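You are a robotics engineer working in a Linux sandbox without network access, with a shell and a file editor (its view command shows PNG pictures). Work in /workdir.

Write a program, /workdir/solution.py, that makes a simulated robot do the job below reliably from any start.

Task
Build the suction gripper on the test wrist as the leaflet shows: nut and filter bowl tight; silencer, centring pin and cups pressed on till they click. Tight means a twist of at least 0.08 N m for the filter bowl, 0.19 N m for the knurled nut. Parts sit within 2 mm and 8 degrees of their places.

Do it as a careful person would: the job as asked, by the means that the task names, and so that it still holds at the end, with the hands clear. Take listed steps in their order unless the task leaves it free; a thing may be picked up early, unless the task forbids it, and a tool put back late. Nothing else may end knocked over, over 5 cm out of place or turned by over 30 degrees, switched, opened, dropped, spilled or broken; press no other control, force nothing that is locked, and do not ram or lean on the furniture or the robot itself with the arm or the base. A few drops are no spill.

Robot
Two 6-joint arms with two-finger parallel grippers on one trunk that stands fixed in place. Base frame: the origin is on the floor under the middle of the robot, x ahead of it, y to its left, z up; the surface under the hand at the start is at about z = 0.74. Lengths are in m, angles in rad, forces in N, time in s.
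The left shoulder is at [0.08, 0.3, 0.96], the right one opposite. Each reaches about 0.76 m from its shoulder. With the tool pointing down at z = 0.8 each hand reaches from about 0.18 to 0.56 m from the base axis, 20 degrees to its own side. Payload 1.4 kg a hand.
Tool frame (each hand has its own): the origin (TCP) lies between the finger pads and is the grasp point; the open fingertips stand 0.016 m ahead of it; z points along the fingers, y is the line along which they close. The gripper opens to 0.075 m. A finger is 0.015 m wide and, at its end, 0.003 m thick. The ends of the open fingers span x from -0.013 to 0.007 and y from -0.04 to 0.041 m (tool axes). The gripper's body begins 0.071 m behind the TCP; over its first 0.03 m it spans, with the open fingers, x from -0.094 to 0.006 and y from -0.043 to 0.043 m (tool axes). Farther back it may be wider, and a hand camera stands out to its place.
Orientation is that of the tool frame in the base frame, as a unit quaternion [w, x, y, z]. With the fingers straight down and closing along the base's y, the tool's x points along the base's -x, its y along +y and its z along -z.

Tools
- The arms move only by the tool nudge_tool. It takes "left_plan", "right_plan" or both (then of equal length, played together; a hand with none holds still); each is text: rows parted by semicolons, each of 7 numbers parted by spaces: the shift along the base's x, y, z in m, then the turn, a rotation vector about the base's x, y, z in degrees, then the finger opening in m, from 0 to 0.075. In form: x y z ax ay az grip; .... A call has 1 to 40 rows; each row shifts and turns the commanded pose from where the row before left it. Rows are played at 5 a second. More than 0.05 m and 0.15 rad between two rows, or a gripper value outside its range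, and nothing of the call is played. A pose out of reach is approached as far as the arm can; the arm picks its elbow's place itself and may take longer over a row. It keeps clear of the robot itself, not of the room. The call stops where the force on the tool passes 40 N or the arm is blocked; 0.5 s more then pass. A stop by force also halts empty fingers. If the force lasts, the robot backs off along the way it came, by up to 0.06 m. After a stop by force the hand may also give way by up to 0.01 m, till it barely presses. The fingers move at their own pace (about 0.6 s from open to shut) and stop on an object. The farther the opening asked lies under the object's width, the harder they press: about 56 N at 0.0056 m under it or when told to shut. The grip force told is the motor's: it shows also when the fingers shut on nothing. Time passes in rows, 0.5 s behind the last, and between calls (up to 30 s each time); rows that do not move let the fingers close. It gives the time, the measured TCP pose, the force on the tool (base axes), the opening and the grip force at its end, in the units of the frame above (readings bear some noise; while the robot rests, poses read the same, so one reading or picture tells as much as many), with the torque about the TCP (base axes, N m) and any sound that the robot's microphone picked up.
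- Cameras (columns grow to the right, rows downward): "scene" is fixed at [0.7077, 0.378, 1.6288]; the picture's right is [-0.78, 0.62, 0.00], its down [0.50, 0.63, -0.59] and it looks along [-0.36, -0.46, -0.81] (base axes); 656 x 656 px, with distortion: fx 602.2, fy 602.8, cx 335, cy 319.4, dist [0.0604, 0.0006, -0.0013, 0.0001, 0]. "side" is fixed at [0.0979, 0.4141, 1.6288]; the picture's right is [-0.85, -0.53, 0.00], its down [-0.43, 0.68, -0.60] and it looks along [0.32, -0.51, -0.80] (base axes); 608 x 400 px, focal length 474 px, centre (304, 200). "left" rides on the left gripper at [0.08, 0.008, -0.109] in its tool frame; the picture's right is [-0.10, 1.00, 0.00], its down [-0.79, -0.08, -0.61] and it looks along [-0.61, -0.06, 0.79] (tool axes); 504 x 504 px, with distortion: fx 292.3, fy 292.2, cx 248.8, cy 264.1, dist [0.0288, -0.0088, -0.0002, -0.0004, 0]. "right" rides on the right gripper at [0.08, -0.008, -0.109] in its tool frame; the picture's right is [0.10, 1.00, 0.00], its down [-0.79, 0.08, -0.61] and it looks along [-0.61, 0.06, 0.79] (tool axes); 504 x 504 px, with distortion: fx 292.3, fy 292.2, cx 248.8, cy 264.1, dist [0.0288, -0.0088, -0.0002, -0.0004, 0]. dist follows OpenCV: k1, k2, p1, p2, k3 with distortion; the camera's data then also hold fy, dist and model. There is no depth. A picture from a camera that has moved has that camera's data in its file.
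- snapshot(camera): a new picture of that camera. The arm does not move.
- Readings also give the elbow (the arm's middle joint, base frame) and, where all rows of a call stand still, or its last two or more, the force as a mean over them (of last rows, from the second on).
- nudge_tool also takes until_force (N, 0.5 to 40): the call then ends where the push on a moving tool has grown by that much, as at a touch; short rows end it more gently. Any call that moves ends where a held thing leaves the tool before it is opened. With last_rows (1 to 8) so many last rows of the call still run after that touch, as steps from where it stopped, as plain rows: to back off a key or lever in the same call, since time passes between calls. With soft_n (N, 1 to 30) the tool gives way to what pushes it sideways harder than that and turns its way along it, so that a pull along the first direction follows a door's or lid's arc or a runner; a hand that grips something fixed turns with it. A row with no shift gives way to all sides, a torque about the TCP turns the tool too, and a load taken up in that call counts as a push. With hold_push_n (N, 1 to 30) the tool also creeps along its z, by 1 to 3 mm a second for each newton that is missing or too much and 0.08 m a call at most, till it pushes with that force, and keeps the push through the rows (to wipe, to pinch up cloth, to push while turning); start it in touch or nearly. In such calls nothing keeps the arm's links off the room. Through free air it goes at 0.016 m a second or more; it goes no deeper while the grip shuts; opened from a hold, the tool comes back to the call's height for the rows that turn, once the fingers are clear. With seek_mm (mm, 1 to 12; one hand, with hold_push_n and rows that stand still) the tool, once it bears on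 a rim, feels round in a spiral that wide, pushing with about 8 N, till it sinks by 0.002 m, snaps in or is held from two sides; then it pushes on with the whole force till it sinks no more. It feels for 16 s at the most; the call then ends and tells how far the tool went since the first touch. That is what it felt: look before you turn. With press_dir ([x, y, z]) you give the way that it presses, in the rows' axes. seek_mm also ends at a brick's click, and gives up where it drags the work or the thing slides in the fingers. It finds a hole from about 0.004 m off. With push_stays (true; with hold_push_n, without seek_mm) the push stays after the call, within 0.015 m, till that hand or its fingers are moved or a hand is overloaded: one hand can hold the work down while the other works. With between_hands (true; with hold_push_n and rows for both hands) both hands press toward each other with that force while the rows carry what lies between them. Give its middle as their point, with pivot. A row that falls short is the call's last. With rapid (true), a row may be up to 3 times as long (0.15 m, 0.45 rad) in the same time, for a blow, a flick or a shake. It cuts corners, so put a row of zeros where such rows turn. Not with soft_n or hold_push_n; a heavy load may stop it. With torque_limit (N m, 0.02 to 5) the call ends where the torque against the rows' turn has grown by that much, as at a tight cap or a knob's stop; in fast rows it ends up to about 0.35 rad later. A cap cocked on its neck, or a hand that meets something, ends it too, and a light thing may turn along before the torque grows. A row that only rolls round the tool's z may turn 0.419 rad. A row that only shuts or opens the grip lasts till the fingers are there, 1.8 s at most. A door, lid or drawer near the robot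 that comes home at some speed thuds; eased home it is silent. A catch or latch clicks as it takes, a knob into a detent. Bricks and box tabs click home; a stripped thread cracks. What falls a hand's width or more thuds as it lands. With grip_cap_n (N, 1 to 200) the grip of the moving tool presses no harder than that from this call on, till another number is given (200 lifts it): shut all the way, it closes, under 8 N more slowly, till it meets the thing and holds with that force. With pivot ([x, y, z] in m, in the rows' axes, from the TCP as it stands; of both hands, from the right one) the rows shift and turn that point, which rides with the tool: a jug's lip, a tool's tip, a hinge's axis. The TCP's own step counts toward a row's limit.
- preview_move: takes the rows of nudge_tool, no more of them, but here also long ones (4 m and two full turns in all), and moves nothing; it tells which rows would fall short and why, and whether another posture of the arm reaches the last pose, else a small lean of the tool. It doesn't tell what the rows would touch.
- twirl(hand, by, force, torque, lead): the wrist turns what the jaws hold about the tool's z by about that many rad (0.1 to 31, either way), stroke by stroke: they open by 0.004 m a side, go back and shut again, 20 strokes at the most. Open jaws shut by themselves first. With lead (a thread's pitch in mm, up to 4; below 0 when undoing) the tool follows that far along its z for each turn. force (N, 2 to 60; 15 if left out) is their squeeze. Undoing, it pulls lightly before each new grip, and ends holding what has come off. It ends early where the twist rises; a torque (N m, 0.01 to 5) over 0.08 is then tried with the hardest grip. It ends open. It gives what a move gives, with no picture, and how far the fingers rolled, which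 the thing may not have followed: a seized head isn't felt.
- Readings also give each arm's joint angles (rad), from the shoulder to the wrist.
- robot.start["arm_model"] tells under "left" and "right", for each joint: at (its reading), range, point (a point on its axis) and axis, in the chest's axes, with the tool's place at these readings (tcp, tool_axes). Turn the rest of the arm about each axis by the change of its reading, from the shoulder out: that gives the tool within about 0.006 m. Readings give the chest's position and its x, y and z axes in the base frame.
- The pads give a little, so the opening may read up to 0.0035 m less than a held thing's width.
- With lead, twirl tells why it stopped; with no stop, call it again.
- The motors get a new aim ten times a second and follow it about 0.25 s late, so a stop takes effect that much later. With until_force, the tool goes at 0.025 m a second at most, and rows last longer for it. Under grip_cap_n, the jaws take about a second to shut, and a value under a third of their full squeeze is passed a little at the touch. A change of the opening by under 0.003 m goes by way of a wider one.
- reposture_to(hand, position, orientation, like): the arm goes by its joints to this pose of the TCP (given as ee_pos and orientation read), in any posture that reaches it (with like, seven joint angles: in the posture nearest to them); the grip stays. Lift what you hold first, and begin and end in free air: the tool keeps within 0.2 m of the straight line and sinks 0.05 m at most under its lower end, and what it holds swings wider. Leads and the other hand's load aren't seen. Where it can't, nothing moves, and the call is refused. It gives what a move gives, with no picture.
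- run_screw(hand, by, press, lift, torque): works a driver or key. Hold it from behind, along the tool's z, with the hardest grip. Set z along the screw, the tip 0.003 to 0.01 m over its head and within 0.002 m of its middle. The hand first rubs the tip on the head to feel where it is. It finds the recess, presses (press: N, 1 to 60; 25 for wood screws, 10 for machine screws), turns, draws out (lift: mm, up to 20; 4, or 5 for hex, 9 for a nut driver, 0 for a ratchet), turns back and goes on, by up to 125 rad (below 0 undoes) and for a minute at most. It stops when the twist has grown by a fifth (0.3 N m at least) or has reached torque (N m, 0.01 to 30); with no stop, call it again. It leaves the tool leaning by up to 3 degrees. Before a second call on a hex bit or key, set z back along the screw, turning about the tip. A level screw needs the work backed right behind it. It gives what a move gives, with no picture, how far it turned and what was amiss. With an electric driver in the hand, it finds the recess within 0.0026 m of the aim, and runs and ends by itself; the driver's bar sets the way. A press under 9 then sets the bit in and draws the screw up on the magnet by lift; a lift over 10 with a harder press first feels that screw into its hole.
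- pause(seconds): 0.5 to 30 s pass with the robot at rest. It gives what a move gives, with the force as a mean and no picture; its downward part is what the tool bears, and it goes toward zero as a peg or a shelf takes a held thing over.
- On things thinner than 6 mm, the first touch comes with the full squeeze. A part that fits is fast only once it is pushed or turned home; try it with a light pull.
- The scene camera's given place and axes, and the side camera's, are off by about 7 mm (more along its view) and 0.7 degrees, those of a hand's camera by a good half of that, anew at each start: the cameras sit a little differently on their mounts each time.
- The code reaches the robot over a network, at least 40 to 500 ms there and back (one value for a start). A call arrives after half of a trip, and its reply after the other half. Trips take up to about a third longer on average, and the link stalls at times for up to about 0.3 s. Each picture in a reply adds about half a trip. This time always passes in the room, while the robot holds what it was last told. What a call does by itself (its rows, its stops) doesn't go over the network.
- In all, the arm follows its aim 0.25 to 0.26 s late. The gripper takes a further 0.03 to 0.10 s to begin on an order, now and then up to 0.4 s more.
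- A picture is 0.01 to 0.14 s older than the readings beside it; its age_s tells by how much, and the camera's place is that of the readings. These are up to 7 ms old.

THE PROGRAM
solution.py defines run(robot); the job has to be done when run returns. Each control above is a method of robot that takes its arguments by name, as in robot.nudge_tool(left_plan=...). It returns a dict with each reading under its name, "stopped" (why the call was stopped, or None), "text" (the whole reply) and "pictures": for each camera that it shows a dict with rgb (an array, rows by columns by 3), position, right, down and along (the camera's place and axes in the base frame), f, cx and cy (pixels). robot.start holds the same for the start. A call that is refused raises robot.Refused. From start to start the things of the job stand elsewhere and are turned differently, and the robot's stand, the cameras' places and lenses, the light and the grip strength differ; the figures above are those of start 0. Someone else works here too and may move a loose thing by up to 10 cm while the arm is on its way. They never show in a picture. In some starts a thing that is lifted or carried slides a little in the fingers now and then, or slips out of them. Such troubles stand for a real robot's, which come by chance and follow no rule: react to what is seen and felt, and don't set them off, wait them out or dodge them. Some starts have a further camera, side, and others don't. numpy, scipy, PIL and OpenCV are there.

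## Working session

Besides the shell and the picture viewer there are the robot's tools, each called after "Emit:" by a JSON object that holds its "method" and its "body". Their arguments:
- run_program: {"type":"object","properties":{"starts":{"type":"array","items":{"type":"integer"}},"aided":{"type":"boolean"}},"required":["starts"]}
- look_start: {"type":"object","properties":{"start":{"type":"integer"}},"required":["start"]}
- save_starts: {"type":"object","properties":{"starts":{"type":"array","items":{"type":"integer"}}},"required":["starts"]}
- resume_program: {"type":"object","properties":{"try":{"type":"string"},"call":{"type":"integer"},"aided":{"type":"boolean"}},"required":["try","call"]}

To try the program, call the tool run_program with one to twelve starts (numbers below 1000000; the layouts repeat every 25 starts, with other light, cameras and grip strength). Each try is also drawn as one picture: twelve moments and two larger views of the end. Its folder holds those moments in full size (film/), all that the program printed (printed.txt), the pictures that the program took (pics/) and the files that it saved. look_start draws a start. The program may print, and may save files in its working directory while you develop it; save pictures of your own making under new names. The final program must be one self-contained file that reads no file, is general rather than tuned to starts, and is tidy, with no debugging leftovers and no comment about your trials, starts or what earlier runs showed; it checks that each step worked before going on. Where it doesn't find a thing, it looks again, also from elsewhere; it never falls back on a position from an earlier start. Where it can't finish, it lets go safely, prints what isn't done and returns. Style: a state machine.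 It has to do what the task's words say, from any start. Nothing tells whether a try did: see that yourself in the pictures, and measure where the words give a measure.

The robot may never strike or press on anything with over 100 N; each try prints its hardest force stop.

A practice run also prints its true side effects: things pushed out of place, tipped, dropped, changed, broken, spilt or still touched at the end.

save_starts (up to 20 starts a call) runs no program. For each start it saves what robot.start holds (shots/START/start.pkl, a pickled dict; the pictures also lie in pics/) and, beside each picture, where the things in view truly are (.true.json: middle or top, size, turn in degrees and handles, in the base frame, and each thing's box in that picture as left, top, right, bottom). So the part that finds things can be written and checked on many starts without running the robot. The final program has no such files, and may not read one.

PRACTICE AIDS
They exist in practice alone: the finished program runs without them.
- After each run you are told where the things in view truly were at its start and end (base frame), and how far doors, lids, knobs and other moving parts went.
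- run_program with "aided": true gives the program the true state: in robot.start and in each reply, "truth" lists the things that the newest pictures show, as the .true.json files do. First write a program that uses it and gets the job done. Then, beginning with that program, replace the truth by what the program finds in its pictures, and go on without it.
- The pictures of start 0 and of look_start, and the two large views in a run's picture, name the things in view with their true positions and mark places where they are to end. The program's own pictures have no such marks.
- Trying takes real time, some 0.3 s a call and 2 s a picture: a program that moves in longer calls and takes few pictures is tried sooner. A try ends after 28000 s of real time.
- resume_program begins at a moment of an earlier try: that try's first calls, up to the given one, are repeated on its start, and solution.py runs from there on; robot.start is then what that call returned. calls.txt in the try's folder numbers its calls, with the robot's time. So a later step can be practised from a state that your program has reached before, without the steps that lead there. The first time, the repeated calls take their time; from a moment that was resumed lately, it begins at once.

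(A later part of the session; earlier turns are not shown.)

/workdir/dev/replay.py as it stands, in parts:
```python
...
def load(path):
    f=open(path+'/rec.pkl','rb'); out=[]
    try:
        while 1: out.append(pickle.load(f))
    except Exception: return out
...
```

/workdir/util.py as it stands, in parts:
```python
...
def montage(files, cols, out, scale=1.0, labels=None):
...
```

```bash
cd /workdir; sed 's/  */ /g' runs/013_start8/log.txt | head -24 | cut -c1-200; echo; grep -B14 Traceback runs/013_start5/log.txt | sed 's/  */ /g' | cut -c1-200; echo; grep -E "\*|=====|RESULT|TROUBLE|range|inhand" runs/013_start21/log.txt | sed 's/  */ /g'
```

```text
1 0.0 look 2/2 
2 0.0 look wris:+0.56/513/1 8/8 
2 0.0 checkpoint
2 0.0 ===== coupling 2.437596473887905 ('right', 20)
3 5.9 follow travel_to 8 lag [-16, -14, 9, -13, 2, 6] F [3.5, 0.6, 2.8] T [-0.03, 0.08, -0.06] op 74.9/0 
4 10.6 follow travel_to 20 lag [-1, 18, 16, -20, -14, -7] F [1.9, 0.5, 2.6] T [-0.04, 0.07, 0.07] op 69.7/0 
5 10.6 look coup:+0.58/235/0 3/3 true [0.295, 0.145, 0.749] tilt 0 err [-0.1 0.1 -0.8]
6 12.3 follow take 5 lag [-4, 45, 52, -77, 10, 13] F [0.3, 0.9, 1.7] T [-0.07, 0.01, -0.06] op 69.7/0 
7 12.3 look coup:+0.58/235/0 3/3 true [0.295, 0.145, 0.749] tilt 0 err [-0.1 0. -0.8]
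8 14.5 follow take 12 lag [-6, 81, 64, -114, -17, -9] F [0.1, -1.0, 2.3] T [-0.03, 0.09, 0.04] op 69.7/0 
9 15.6 inch trim 5 lag [-5, 114, 130, -214, 14, -7] F [-0.7, -2.7, 1.0] T [0.0, -0.06, 0.03] op 69.7/0 
10 16.6 inch trim 5 lag [-5, 149, 195, -312, 17, -7] F [-1.8, -2.4, 1.1] T [-0.07, -0.03, 0.02] op 69.7/0 
11 17.7 inch trim 5 lag [-5, 183, 259, -409, 21, -7] F [-1.7, -2.2, 1.7] T [-0.05, -0.03, -0.02] op 69.7/0 
12 17.7 look coup:+0.57/235/0 3/3 true [0.295, 0.145, 0.749] tilt 0 err [-0.1 0.1 -0.8]
13 19.6 relax grip 3 lag [-2, -219, 913, -623, -2, 0] F [-3.1, -4.2, -0.4] T [0.09, 0.03, 0.05] op 69.7/0 
14 21.1 set_grip relax 1 lag [-1, -260, 1001, -697, 0, 0] F [0.3, -0.5, 0.8] T [0.01, 0.03, 0.05] op 0.0/42 
Traceback (most recent call last):
 File "solution.py", line 1569, in run
 try: _run(REC)
 ~~~~^^^^^
 File "solution.py", line 1551, in run
 if not seat.done: checkpoint(b); do_seat(b,seat)
 ~~~~~~~^^^^^^^^
 File "solution.py", line 1526, in do_seat

86 151.9 RESULT ejector body True [ 0.2 0.3 66.7 0.3 -0.2 -0.3]
86 151.9 checkpoint
86 151.9 ===== filter element 1.082905987815431 ('right', 20)
87 158.0 follow travel_to 30 lag [120, 752, -369, -407, -64, -191] F [3.5, -0.8, 1.4] T [0.05, 0.08, 0.04] op 28.6/0 
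88 158.0 look elem:+0.59/100/0 wris:+0.64/618/8 11/11 true [0.356, -0.442, 0.75] tilt 0 err [-0.5 -0.3 -1.3]
89 159.9 follow take 17 lag [132, 833, -344, -510, -55, -179] F [2.3, -1.1, 1.3] T [0.07, 0.08, 0.07] op 28.6/0 
90 159.9 look elem:+0.64/100/0 wris:+0.61/615/6 11/11 true [0.356, -0.442, 0.75] tilt 0 err [-0.5 -0.3 -1.2]
92 164.9 follow take 49 lag [97, 769, -332, -440, -54, -176] F [0.0, 1.1, 1.9] T [0.03, 0.06, 0.01] op 28.6/0 
93 166.2 inch trim 5 lag [183, 1303, -559, -799, -76, -273] F [0.9, 0.4, 1.7] T [0.06, 0.08, 0.06] op 28.6/0 
94 167.2 inch trim 5 lag [214, 1897, -953, -999, -113, -417] F [0.2, 1.2, 1.9] T [0.0, 0.06, 0.04] op 28.6/0 
95 168.3 inch trim 5 lag [237, 2495, -1345, -1206, -156, -568] F [0.1, 0.3, 1.5] T [0.02, 0.09, 0.02] op 28.6/0 
96 168.3 look wris:+0.47/348/0 3/8 true [0.356, -0.442, 0.75] tilt 0 err [-0.5 -0.3 -1.2]
97 171.8 relax grip 3 lag [-26, -576, 1838, -1326, -66, -379] F [-5.9, 3.8, -4.6] T [-0.05, -0.02, -0.07] op 28.6/0 
98 173.0 set_grip relax 1 lag [-27, -580, 1844, -1347, -68, -386] F [-6.1, 3.6, -5.5] T [-0.08, -0.03, -0.09] op 0.2/40 
Traceback (most recent call last):

2 0.0 ===== coupling 1.4524194633753873 ('right', 20)
13 22.1 inhand [-0.3 0.3 -0.1 0.3 0.2 -0.2]
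21 38.9 * coupling lined up [ -1.8 0. 146.7 -0.2 0.2 0.6]
23 41.1 * coupling sunk [ -1.8 0.4 144.7 -0. 0.5 0.6]
25 47.0 * coupling wiggled [ 0.2 -0.2 133.4 -0.4 1.1 0.5]
27 52.3 * coupling at gate [ 0.9 0.3 66.1 0. -0.4 -0.2]
29 55.9 * coupling through gate [ 0.9 0.5 58.5 0.2 -0.7 0. ]
31 58.8 * coupling pushed 3 [ 0.9 0.6 58.5 0.2 -0.5 -0.1]
35 65.1 RESULT coupling True [-0.5 -0.2 55.4 -0. -0.4 -0.3]
35 65.1 ===== ejector body 1.4168421294475748 ('right', 10)
45 83.6 inhand [ 0.4 -0.1 -0. 0. -0.3 -0.1]
53 103.0 * ejector body lined up [ 0.6 0.4 147.8 0.6 -0.3 0.3]
55 105.2 * ejector body sunk [ -0.6 -0.9 143.5 0.3 0.2 0.2]
57 111.2 * ejector body wiggled [ -0.5 -0.4 129.4 0.2 1.2 0.2]
59 116.2 * ejector body at gate [-0.2 -0.1 76.8 0.2 -0. -0.3]
61 119.9 * ejector body through gate [-0.2 0.1 66.9 0.1 -0.1 -0. ]
63 123.2 * ejector body pushed 3 [-0.1 0.1 66.9 0.1 -0.2 0.1]
67 129.8 RESULT ejector body True [ 0.3 0. 66.8 0.3 -0.3 0.2]
67 129.8 ===== filter element 1.1277401160337845 ('right', 15)
78 151.3 inhand [-0.1 -1.3 -0.8 1.9 0. 0.1]
86 169.0 * filter element lined up [ -0.6 -0.3 113.1 0.2 -0.1 0.6]
88 171.3 * filter element sunk [ -0.3 0.1 101.3 0.2 0.6 0.2]
90 174.5 * filter element pushed 3 [-0.4 0.6 94.9 0.6 -0.1 -0.2]
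94 181.2 RESULT filter element True [-0.5 0.2 95. 1. -1.6 -0.3]
94 181.2 ===== nozzle cartridge 1.5889824437062807 ('right', 20)
104 199.9 inhand [-0.6 1.6 0.5 3. 1.4 -0.1]
111 216.4 * nozzle cartridge lined up [ 1.3 0.3 91. -0.1 -0.1 -1.1]
113 218.7 * nozzle cartridge sunk [ 0.6 -0.1 82.1 -0.3 0.6 -1.2]
115 222.0 * nozzle cartridge pushed 3 [-0.1 -0.1 75.3 -0.3 -0.5 -0.4]
119 228.5 RESULT nozzle cartridge True [-0.4 0.4 75.6 0.2 -1. -0.5]
119 228.5 ===== filter bowl 1.0312478450301996 ('right', 25)
132 250.3 inhand [ 0.1 0.8 -0.8 -0. -0.1 0.4]
140 267.6 * filter bowl lined up [ 0.2 0.2 117.5 -0.4 -0.5 0.8]
142 269.9 * filter bowl sunk [ -1.5 -0.4 107.6 -0.8 0.6 1. ]
144 273.1 * filter bowl at gate [ 0.3 0.9 98.2 -0.3 -0.2 0.3]
146 276.9 * filter bowl through gate [-0.4 0.5 93.5 -0.4 -0.2 0.1]
148 283.1 * filter bowl wiggled [ 0.2 0.5 93.5 -0.5 -0.2 0.1]
150 286.5 * filter bowl at gate [-0.7 0.4 93.7 -0.4 0.2 0.1]
152 289.9 * filter bowl through gate [-0.2 0.5 93.6 -0.3 -0.1 0. ]
154 296.0 * filter bowl wiggled [ 0.3 0.4 93.6 -0.4 -0.1 0.1]
156 298.8 * filter bowl at gate [-0.8 0.3 93.9 -0.4 0.2 1.1]
158 302.2 * filter bowl through gate [-0.3 0.4 93.5 -0.3 -0.2 1.4]
160 308.5 * filter bowl wiggled [ 0.1 0.4 93.5 -0.5 -0.3 1.6]
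162 311.7 * filter bowl at gate [-1. 0.3 94.4 -0.1 0. -1. ]
164 315.1 * filter bowl through gate [ 0.8 0.3 93.9 -0.2 -0.5 -1.3]
166 321.1 * filter bowl wiggled [ 1. 0.4 93.6 -0.5 -0.6 -1. ]
168 324.1 * filter bowl at gate [-0.3 0.3 94.2 -0.1 -0. 2.6]
170 327.7 * filter bowl through gate [ 0.8 0.5 94. 0. -0.4 2.7]
172 333.8 * filter bowl wiggled [ 0.1 0.3 94.2 -0.2 -0.3 2.6]
174 337.8 * filter bowl at gate [ 0.1 0.2 95.1 0.5 0.2 -2.6]
176 341.1 * filter bowl through gate [ 1.2 0.4 93.7 -0.5 -0.7 -2.1]
178 347.0 * filter bowl wiggled [ 1.5 0.4 93.7 -0.8 -0.9 -2. ]
178 347.0 TROUBLE the filter bowl doesn't go down
180 350.4 * filter bowl pushed 3 [ 1.8 0.5 93.6 -0.6 -0.9 0.4]
180 350.4 range -1.5000000000000002 1.5000000000000002
182 354.8 * filter bowl turned [ 1.6 -0.3 93.7 -0.7 -1.2 -41.8]
184 358.9 * filter bowl turned [ 0.5 -0.8 93.9 0.4 -0.7 -84.9]
187 364.2 * filter bowl pulled [ -1.9 -0.7 94.6 0.3 -0.2 -84.9]
189 367.6 * filter bowl back [ -1.9 -0.6 94.4 0.4 0.1 -85. ]
195 382.3 * filter bowl regripped [-1. 1.3 92.9 -0.2 -0.1 87. ]
195 382.3 range -1.5000000000000002 0
197 386.7 * filter bowl turned [ 0.2 1. 93.1 -0.4 -0.3 44.5]
199 391.0 * filter bowl turned [-0.1 0.4 93. -0.2 0.1 1.4]
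202 395.9 * filter bowl pulled [-1.3 0.5 96.5 -0.4 0.7 1.6]
204 399.1 * filter bowl back [-1.5 0.6 94. -0.4 0.4 2.1]
210 411.7 * filter bowl regripped [ 0.8 1.5 92.7 -0.3 -0.1 88.7]
210 411.7 range -1.5000000000000002 0
212 416.0 * filter bowl turned [ 1.8 0.9 93. -0.1 -0.7 45.8]
214 420.1 * filter bowl turned [ 1.8 0.4 93.1 0.2 -0.4 3.3]
217 425.1 * filter bowl pulled [-1.3 0.4 95.8 0.2 0.5 3.6]
219 428.5 * filter bowl back [ 0.2 0.5 92.9 0. 0.4 3.7]
225 440.2 * filter bowl regripped [ 0.3 0.2 93.4 0.5 -0.3 90.1]
 b.let_go(arm,b.wrist); ok=b.look(arm,part,SLID); off=ins.offset; log('RESULT',seat.kind.name,ok,mmdeg(off).round(1))
 arm.follow(arm.line(shifted(arm.hand.pose, UP * 0.03), 0.007))
```

```bash
cd /workdir && python - <<'E'
import sys; sys.path.insert(0,'dev'); import replay
for run,ks in (('013_start8',(4,6,8)),('013_start5',(87,))):
    C=replay.load('runs/'+run)
    for k in ks:
        r=C[k][2]; print(run,k,[l for l in r['text'].split('\n') if not l.startswith(('left','chest','time','right_o','right_f','right_w'))], [x for x in r if not x.startswith(('left','right_','chest'))])
E
sed -n '/^178 347.0 TROU/,$p' runs/013_start21/log.txt | grep -v "^[0-9]* [0-9.]* \*" | sed 's/  */ /g' | cut -c1-170 | head -50
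```

```text
013_start8 4 ['right_ee_pos: [0.2861, 0.1532, 0.8028]', 'right_joint angles: [1.117, 0.895, 0.0, 1.243, 0.695, 1.768, 0.698]', 'right_elbow: [0.1573, -0.0971, 1.1241]', "right joints allow a turn about the tool's z of: [1.222, -1.745]"] ['stopped', 'text', 'time', "right joints allow a turn about the tool's z of", 'truth', 'pictures']
013_start8 6 ['right_ee_pos: [0.2871, 0.1562, 0.7985]', 'right_joint angles: [1.119, 0.906, 0.0, 1.244, 0.672, 1.766, 0.696]', 'right_elbow: [0.1625, -0.0934, 1.1209]', "right hand out of reach, approached as far as the arm can: row 2 (row 2: the arm would meet the robot's body; short by 0.004 m and 0.0 rad)", "right joints allow a turn about the tool's z of: [0.0, -1.745]"] ['stopped', 'text', 'time', 'right hand out of reach, approached as far as the arm can', "right joints allow a turn about the tool's z of", 'truth', 'pictures']
013_start8 8 ['right_ee_pos: [0.2875, 0.1554, 0.7963]', 'right_joint angles: [1.117, 0.909, 0.0, 1.244, 0.672, 1.768, 0.698]', 'right_elbow: [0.1596, -0.0944, 1.1215]', "right hand out of reach, approached as far as the arm can: row 6 (row 6: the arm would meet the robot's body; short by 0.004 m and 0.0 rad)", "right joints allow a turn about the tool's z of: [0.0, -1.745]"] ['stopped', 'text', 'time', 'right hand out of reach, approached as far as the arm can', "right joints allow a turn about the tool's z of", 'truth', 'pictures']
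013_start5 87 ['right_ee_pos: [0.2357, -0.3503, 0.8755]', 'right_joint angles: [-0.318, -0.393, 0.0, 2.55, 0.703, 1.457, -0.274]', 'right_elbow: [-0.0169, -0.2748, 1.2048]', "right hand out of reach, approached as far as the arm can: row 16 (row 16: the arm would meet the robot's body; short by 0.017 m and 0.07 rad)", "right joints allow a turn about the tool's z of: [0.0, -1.92]"] ['stopped', 'text', 'time', 'right hand out of reach, approached as far as the arm can', "right joints allow a turn about the tool's z of", 'truth', 'pictures']
178 347.0 TROUBLE the filter bowl doesn't go down
179 350.4 follow push 5 lag [10, 44, 12, 25, 24, 4] F [-5.8, -1.4, 5.6] T [-0.28, -0.16, -0.12] op 28.1/50 
180 350.4 look bowl:+0.56/110/0 wris:+0.56/288/0 7/7 true [0.493, -0.147, 0.85] tilt 0 err [ 0.6 0.7 -1.5]
180 350.4 range -1.5000000000000002 1.5000000000000002
181 354.8 follow screw_test 9 lag [0, 40, 0, 40, 2, -30] F [-4.2, -2.4, 4.0] T [-0.27, 0.03, 0.09] op 28.1/50 
182 354.8 look bowl:+0.55/110/0 wris:+0.51/504/0 6/6 true [0.492, -0.147, 0.85] tilt 1 err [ 1.5 0.1 -1.5]
183 358.9 follow screw_test 9 lag [-4, 46, -8, 41, 8, -27] F [-3.9, -2.7, 2.9] T [-0.31, 0.12, 0.06] op 28.1/50 
184 358.9 look bowl:+0.52/111/0 wris:+0.53/443/1 8/8 true [0.492, -0.147, 0.85] tilt 2 err [ 0.4 -0.8 -1.2]
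185 362.3 relax screw_test 3 lag [-3, -11, 7, -9, -1, 0] F [5.7, 2.6, 1.4] T [-0.18, 0.1, -0.05] op 28.1/50 
186 364.2 follow screw_test 5 lag [1, -45, -24, 26, -4, 8] F [3.8, 1.3, -6.0] T [0.12, -0.08, 0.03] op 28.1/50 
187 364.2 look bowl:+0.52/109/0 wris:+0.53/434/2 8/9 true [0.49, -0.147, 0.851] tilt 1 err [ 0. -0.8 -1.5]
188 367.6 follow screw_test 4 lag [3, 31, -21, 12, 7, 9] F [-6.5, -3.2, 0.9] T [-0.08, -0.05, -0.07] op 28.1/50 
189 367.6 look bowl:+0.51/109/0 wris:+0.53/434/0 8/9 true [0.49, -0.147, 0.851] tilt 1 err [ 0.2 -0.7 -1.8]
190 370.8 relax screw_test 3 lag [-1, -11, 5, -6, -3, -2] F [6.1, 4.4, 1.0] T [-0.21, 0.1, 0.0] op 28.1/50 
191 372.5 set_grip relax 1 lag [0, -14, 7, -8, -2, 0] F [-0.3, -0.1, 0.1] T [-0.02, 0.01, -0.03] op 37.1/0 
192 379.6 follow screw_test 19 lag [2, 29, -32, 20, -7, 18] F [-8.9, -1.2, -0.4] T [0.06, -0.06, -0.07] op 37.1/0 
193 381.0 relax screw_test 3 lag [0, -2, -15, 8, 0, 0] F [6.5, 1.1, 0.5] T [0.03, 0.04, 0.03] op 37.1/0 
194 382.3 set_grip relax 1 lag [0, -1, -15, 8, 0, 0] F [4.9, 0.4, 1.7] T [-0.03, -0.02, -0.01] op 27.9/51 
195 382.3 look bowl:+0.53/108/0 wris:+0.53/227/14 6/6 true [0.492, -0.147, 0.85] tilt 0 err [-1. 1.3 -2.2]
195 382.3 range -1.5000000000000002 0
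196 386.7 follow screw_test 9 lag [-3, -13, 10, -25, -16, -14] F [6.3, 1.2, 1.4] T [0.01, 0.14, 0.08] op 27.9/50 
197 386.7 look bowl:+0.54/109/0 wris:+0.58/193/1 7/7 true [0.492, -0.147, 0.85] tilt 0 err [ 0.2 1.1 -2. ]
198 391.0 follow screw_test 9 lag [-6, -18, 22, -20, -19, -14] F [5.6, 0.6, 2.0] T [-0.04, 0.13, 0.1] op 27.9/51 
199 391.0 look bowl:+0.56/110/0 wris:+0.56/288/0 7/7 true [0.491, -0.147, 0.849] tilt 0 err [ 1. 0.5 -1.2]
200 394.0 relax screw_test 3 lag [-2, -3, -14, 1, -1, 7] F [-0.9, -1.0, -0.2] T [0.06, -0.01, 0.01] op 27.9/50 
201 395.9 follow screw_test 5 lag [2, -44, -27, 15, 4, 13] F [-0.2, -1.2, -7.1] T [0.2, -0.1, -0.05] op 27.9/51 
202 395.9 look bowl:+0.57/111/0 wris:+0.56/285/0 6/7 true [0.49, -0.147, 0.853] tilt 0 err [ 1. 0.6 -1.6]
203 399.1 follow screw_test 4 lag [6, -35, 12, -36, 11, 12] F [5.1, 2.0, -2.8] T [0.07, 0.1, -0.08] op 27.9/51 
204 399.1 look bowl:+0.55/110/0 wris:+0.56/288/0 6/7 true [0.49, -0.147, 0.85] tilt 0 err [ 0.7 0.7 -1.1]
205 402.2 relax screw_test 3 lag [2, -5, -14, 0, 2, 8] F [-2.6, -1.3, -4.1] T [0.18, -0.07, -0.06] op 27.9/51 
206 404.2 set_grip relax 1 lag [1, -5, -16, 2, 0, 8] F [-0.3, 0.4, -0.2] T [-0.02, 0.01, 0.02] op 36.9/0 
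207 408.9 follow screw_test 19 lag [3, 28, -30, 21, -6, 16] F [-9.6, -1.4, -1.8] T [0.06, -0.06, -0.07] op 36.9/0 
208 410.4 relax screw_test 3 lag [3, -1, -16, 3, 3, -1] F [3.4, 1.0, 0.6] T [0.03, 0.05, 0.0] op 36.9/0 
209 411.7 set_grip relax 1 lag [3, -1, -15, 0, 3, 0] F [-3.0, 0.1, 0.1] T [0.06, 0.03, -0.01] op 27.9/51 
210 411.7 look bowl:+0.53/110/1 wris:+0.55/236/7 5/6 true [0.494, -0.147, 0.849] tilt 0 err [-1.2 1.5 -1.4]
210 411.7 range -1.5000000000000002 0
211 416.0 follow screw_test 9 lag [3, -12, 9, -18, -16, -11] F [6.5, 1.8, 1.8] T [-0.13, 0.11, 0.07] op 27.9/50 
212 416.0 look bowl:+0.53/88/0 wris:+0.55/183/1 7/8 true [0.494, -0.147, 0.85] tilt 1 err [-0.3 0.9 -2.1]
213 420.1 follow screw_test 9 lag [-1, -17, 17, -6, -25, -17] F [5.5, 2.0, 1.4] T [-0.18, 0.11, 0.08] op 27.9/51 
214 420.1 look bowl:+0.57/109/0 wris:+0.54/259/0 7/7 true [0.493, -0.147, 0.85] tilt 1 err [ 0.8 0.3 -2. ]
215 423.2 relax screw_test 3 lag [5, -4, -12, 0, 2, 6] F [0.3, 1.2, -0.1] T [-0.01, 0.06, 0.01] op 27.9/50 
216 425.1 follow screw_test 5 lag [7, -45, -31, 17, 2, 11] F [-0.9, 1.3, -7.4] T [0.24, -0.11, -0.06] op 27.9/51 
217 425.1 look bowl:+0.55/109/0 wris:+0.53/271/0 6/7 true [0.49, -0.147, 0.852] tilt 1 err [ 1. 0.3 -1.3]
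218 428.5 follow screw_test 4 lag [5, 21, 18, -34, -9, 14] F [0.2, 1.1, 2.9] T [-0.17, 0.09, -0.05] op 27.9/51 
219 428.5 look bowl:+0.56/109/0 wris:+0.57/266/0 7/7 true [0.492, -0.147, 0.849] tilt 0 err [ 0.4 0.5 -1.2]
220 431.5 relax screw_test 3 lag [4, -4, -10, -1, 2, 6] F [-2.6, 0.9, -0.7] T [0.0, -0.08, -0.03] op 27.9/50 
221 432.8 set_grip relax 1 lag [5, -4, -9, -1, 2, 6] F [-1.4, -0.2, -1.3] T [0.0, -0.02, -0.04] op 36.9/0 
222 437.4 follow screw_test 19 lag [3, 33, -39, 22, -12, 9] F [-10.0, -2.1, -1.5] T [0.08, -0.01, -0.02] op 36.9/0 
223 438.9 relax screw_test 3 lag [6, 0, -16, 0, 3, 0] F [-2.8, -0.3, -1.6] T [0.03, 0.03, 0.05] op 36.9/0 
224 440.2 set_grip relax 1 lag [5, 4, -22, 7, 2, -1] F [1.7, 0.6, -0.1] T [-0.01, -0.03, 0.0] op 27.9/50 
```

```bash
cd /workdir && python -c "
import util,cv2
util.montage(['runs/013_start8/film/'+sorted(__import__('os').listdir('runs/013_start8/film'))[8],'runs/013_start21/o_031.jpg','runs/013_start21/o_184.jpg'],3,'v/a.png',.65)"; ls runs/013_start8/film
```

```text
00_0s.png
01_0s.png
02_6s.png
03_6s.png
04_6s.png
05_12s.png
06_12s.png
07_18s.png
08_18s.png
09_18s.png
10_21s.png
11_21s.png
```

View /workdir/v/a.png

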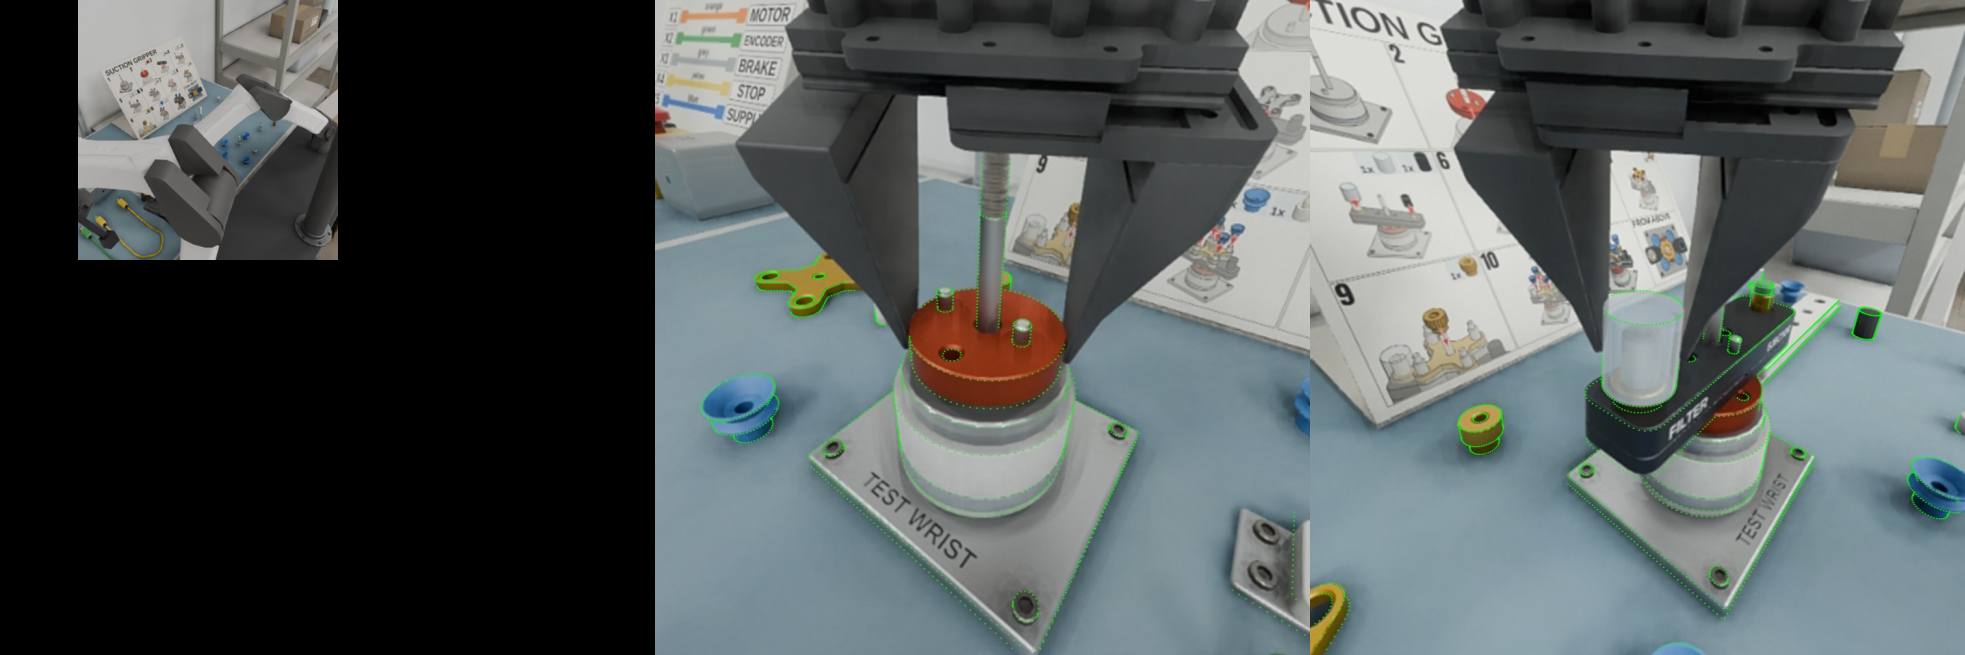

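```bash
cd /workdir && wc -l src/* dev/*.py && cat src/00_head.py src/10_frames.py src/20_shape.py
```

```text
    12 src/00_head.py
    79 src/10_frames.py
   118 src/20_shape.py
   116 src/25_parts.py
   185 src/30_picture.py
    83 src/40_kinematics.py
   175 src/50_world.py
   176 src/60_arm.py
   194 src/70_plan.py
    35 src/75_seats.py
    59 src/80_cell.py
   194 src/85_skills.py
    23 dev/aid.py
    51 dev/bench.py
    10 dev/c1.py
    45 dev/cams.py
    48 dev/e1.py
    45 dev/e2.py
    54 dev/e3.py
    49 dev/errstruct.py
    20 dev/lags.py
    50 dev/mock.py
    20 dev/plan_all.py
    22 dev/rec.py
    18 dev/replay.py
     5 dev/rp.py
     9 dev/s1.py
    10 dev/s2.py
    52 dev/shapefit.py
    17 dev/top.py
    34 dev/trace.py
    17 dev/wy.py
  2025 total
import functools
import itertools

import cv2
import numpy as np
from scipy.linalg import block_diag
from scipy.spatial import ConvexHull
from scipy.spatial.transform import Rotation

PIXEL_ORIGIN = 0.5
FAINT_EDGE = 0.05
EDGE_NOISE = 1.0
# ---------------------------------------------------------------- frames

MM = 0.001
DEG = np.pi / 180
UP = np.array([0.0, 0.0, 1.0])
TABLE = 0.74


class Trouble(Exception):
    """A step didn't work out."""


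def unit(v):
    return v / np.maximum(np.linalg.norm(v, axis=-1, keepdims=True), 1e-12)


def wrap(angle, period=2 * np.pi):
    return (angle + period / 2) % period - period / 2


def rotation(vector):
    return cv2.Rodrigues(np.array(vector, float))[0]


def rotation_vector(matrix):
    return Rotation.from_matrix(matrix).as_rotvec()


def frame(position=(0, 0, 0), axes=None, yaw=0.0):
    pose = np.eye(4)
    pose[:3, :3] = rotation(UP * yaw) if axes is None else axes
    pose[:3, 3] = position
    return pose


def inverse(pose):
    return frame(-pose[:3, :3].T @ pose[:3, 3], pose[:3, :3].T)


def apply(pose, points):
    return np.asarray(points) @ pose[:3, :3].T + pose[:3, 3]


def shifted(pose, shift):
    return frame(pose[:3, 3] + shift, pose[:3, :3])


def nudged(pose, step):
    """The pose after a small shift and turn, both in its own axes."""
    return pose @ frame(step[:3], rotation(step[3:]))


def step_between(pose, other):
    relative = inverse(pose) @ other
    return np.r_[relative[:3, 3], rotation_vector(relative[:3, :3])]


def skew(v):
    return np.array([[0, -v[2], v[1]], [v[2], 0, -v[0]], [-v[1], v[0], 0]])


def adjoint(pose):
    """Takes a small step in the pose's own axes to the same step in the outer frame."""
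    axes = pose[:3, :3]
    return np.block([[axes, skew(pose[:3, 3]) @ axes], [np.zeros((3, 3)), axes]])


def yaw_of(pose):
    return np.arctan2(pose[1, 0] - pose[0, 1], pose[0, 0] + pose[1, 1])


def lean_of(pose):
    return np.arccos(np.clip(pose[2, 2], -1, 1))


def spread(shift, turn):
    """Covariance of a small step, from deviations in mm and degrees."""
    return np.diag(np.r_[np.broadcast_to(shift, 3) * MM, np.broadcast_to(turn, 3) * DEG] ** 2)

# ---------------------------------------------------------------- solid models

FACES = 20


def circle(radius, at=(0, 0), count=None, start=0.0, sweep=2 * np.pi):
    count = count or int(np.clip(5 * radius, 14, 80))
    angles = start + sweep * (np.arange(count) + 0.5) / count
    return np.c_[np.cos(angles), np.sin(angles)] * radius + at


def rounded_box(half_x, half_y, radius):
    corners = [(1, 1), (-1, 1), (-1, -1), (1, -1)]
    angles = np.linspace(0, np.pi / 2, 4)
    return np.vstack([np.c_[np.cos(angles + k * np.pi / 2), np.sin(angles + k * np.pi / 2)] * radius
                      + (sx * (half_x - radius), sy * (half_y - radius))
                      for k, (sx, sy) in enumerate(corners)])


def at_height(points, z):
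    return np.c_[points, np.full(len(points), float(z))]


class Shape:
    """The edges that a body shows and the convex lumps that it hides things with. Built in mm."""

    def __init__(self):
        self.edges, self.walls, self.lumps, self.corners = [], [], [], []

    def edge(self, points, tangents, weight=1.0):
        self.edges.append(np.c_[points * MM, unit(tangents), np.full(len(points), weight)])
        return self

    def line(self, a, b, weight=1.0, pitch=2.0):
        a, b = np.array(a, float), np.array(b, float)
        count = max(1, int(round(np.linalg.norm(b - a) / pitch)))
        along = (np.arange(count)[:, None] + 0.5) / count
        return self.edge(a + along * (b - a), np.tile(b - a, (count, 1)), weight)

    def ring(self, radius, z, at=(0, 0), weight=1.0):
        points = circle(radius, at)
        return self.edge(at_height(points, z), np.cross(UP, at_height(points - at, 0)), weight)

    def outline(self, polygon, z, weight=1.0):
        for a, b in zip(at_height(polygon, z), np.roll(at_height(polygon, z), -1, axis=0)):
            self.line(a, b, weight)
        return self

    def lump(self, points):
        planes = ConvexHull(points).equations
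        planes = planes[np.unique(planes.round(3) + 0.0, axis=0, return_index=True)[1]]
        self.lumps.append(np.resize(planes * (1, 1, 1, MM), (FACES, 4)))
        self.corners.append(np.asarray(points) * MM)
        return self

    def prism(self, polygon, low, high):
        return self.lump(np.vstack([at_height(polygon, low), at_height(polygon, high)]))

    def turned(self, profile, at=(0, 0), weight=1.0):
        """A body of revolution from (radius, height[, weight of its ring]) corners, bottom up."""
        for corner in profile:
            if corner[2:] != (0,):
                self.ring(corner[0], corner[1], at, weight * (corner[2:] or (1,))[0])
        for (r0, z0, *_), (r1, z1, *_) in zip(profile, profile[1:]):
            if z1 - z0 > 0.2:
                count = max(1, int(round((z1 - z0) / 1.3)))
                along = (np.arange(count) + 0.5) / count
                self.walls += [(at[0] * MM, at[1] * MM, (r0 + s * (r1 - r0)) * MM, (z0 + s * (z1 - z0)) * MM,
                                (r1 - r0) / (z1 - z0), weight) for s in along]
                self.lump(np.vstack([at_height(circle(r0, at, 16), z0), at_height(circle(r1, at, 16), z1)]))
        return self

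    def done(self):
        self.edges = np.vstack(self.edges) if self.edges else np.zeros((0, 7))
        self.walls = np.array(self.walls).reshape(-1, 6)
        self.lumps = np.array(self.lumps)
        self.corners = np.vstack(self.corners)
        self.middle = (self.corners.min(0) + self.corners.max(0)) / 2
        self.size = np.linalg.norm(self.corners - self.middle, axis=1).max()
        self.height = self.corners[:, 2].max()
        self.radius = np.linalg.norm(self.corners[:, :2], axis=1).max()
        sides = [self.walls[::3, [0, 1, 3]] + self.walls[::3, 2:3] * (x, y, 0) for x, y in circle(1, count=6)]
        self.skin = np.vstack([self.edges[::3, :3]] + sides)
        return self

    def outline_from(self, eye):
        """Edge points, their tangents and weights, with the round walls' contours as seen from eye."""
        centre, radius, z, slope, weight = self.walls[:, :2], *self.walls[:, 2:].T
        toward = eye[:2] - centre
        cosine = (radius + slope * (eye[2] - z)) / np.maximum(np.linalg.norm(toward, axis=1), 1e-9)
        rows = [self.edges]
        for side in (-1, 1):
            angle = np.arctan2(toward[:, 1], toward[:, 0]) + side * np.arccos(np.clip(cosine, -1, 1))
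            out = np.c_[np.cos(angle), np.sin(angle)]
            rows.append(np.c_[centre + out * radius[:, None], z, unit(np.c_[out * slope[:, None], np.ones(len(z))]),
                              weight * (np.abs(cosine) < 0.98)])
        rows = np.vstack(rows)
        return rows[:, :3], rows[:, 3:6], rows[:, 6]

    def hides(self, eye, points, margin):
        """Which points the body, grown by margin, hides from eye."""
        hidden = np.zeros(len(points), bool)
        rays = points - eye
        along = np.clip(rays @ (self.middle - eye) / (rays ** 2).sum(1), 0, 1)
        near = np.linalg.norm(eye + along[:, None] * rays - self.middle, axis=1) < self.size + max(margin, 0)
        if near.any():
            start = (self.lumps[..., :3] @ eye + self.lumps[..., 3] - margin)[..., None]
            rate = self.lumps[..., :3] @ rays[near].T
            crossing = -start / np.where(np.abs(rate) < 1e-12, 1e-12, rate)
            enter = np.where(rate <= -1e-12, crossing, 0).max(1)
            leave = np.where(rate > -1e-12, crossing, 1).min(1)
            hidden[near] = (enter < leave).any(0)
        return hidden

    def distance(self, points):
        """About how far the points lie outside the body."""
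        return (self.lumps[..., :3] @ points.T + self.lumps[..., 3:]).max(1).min(0)
```

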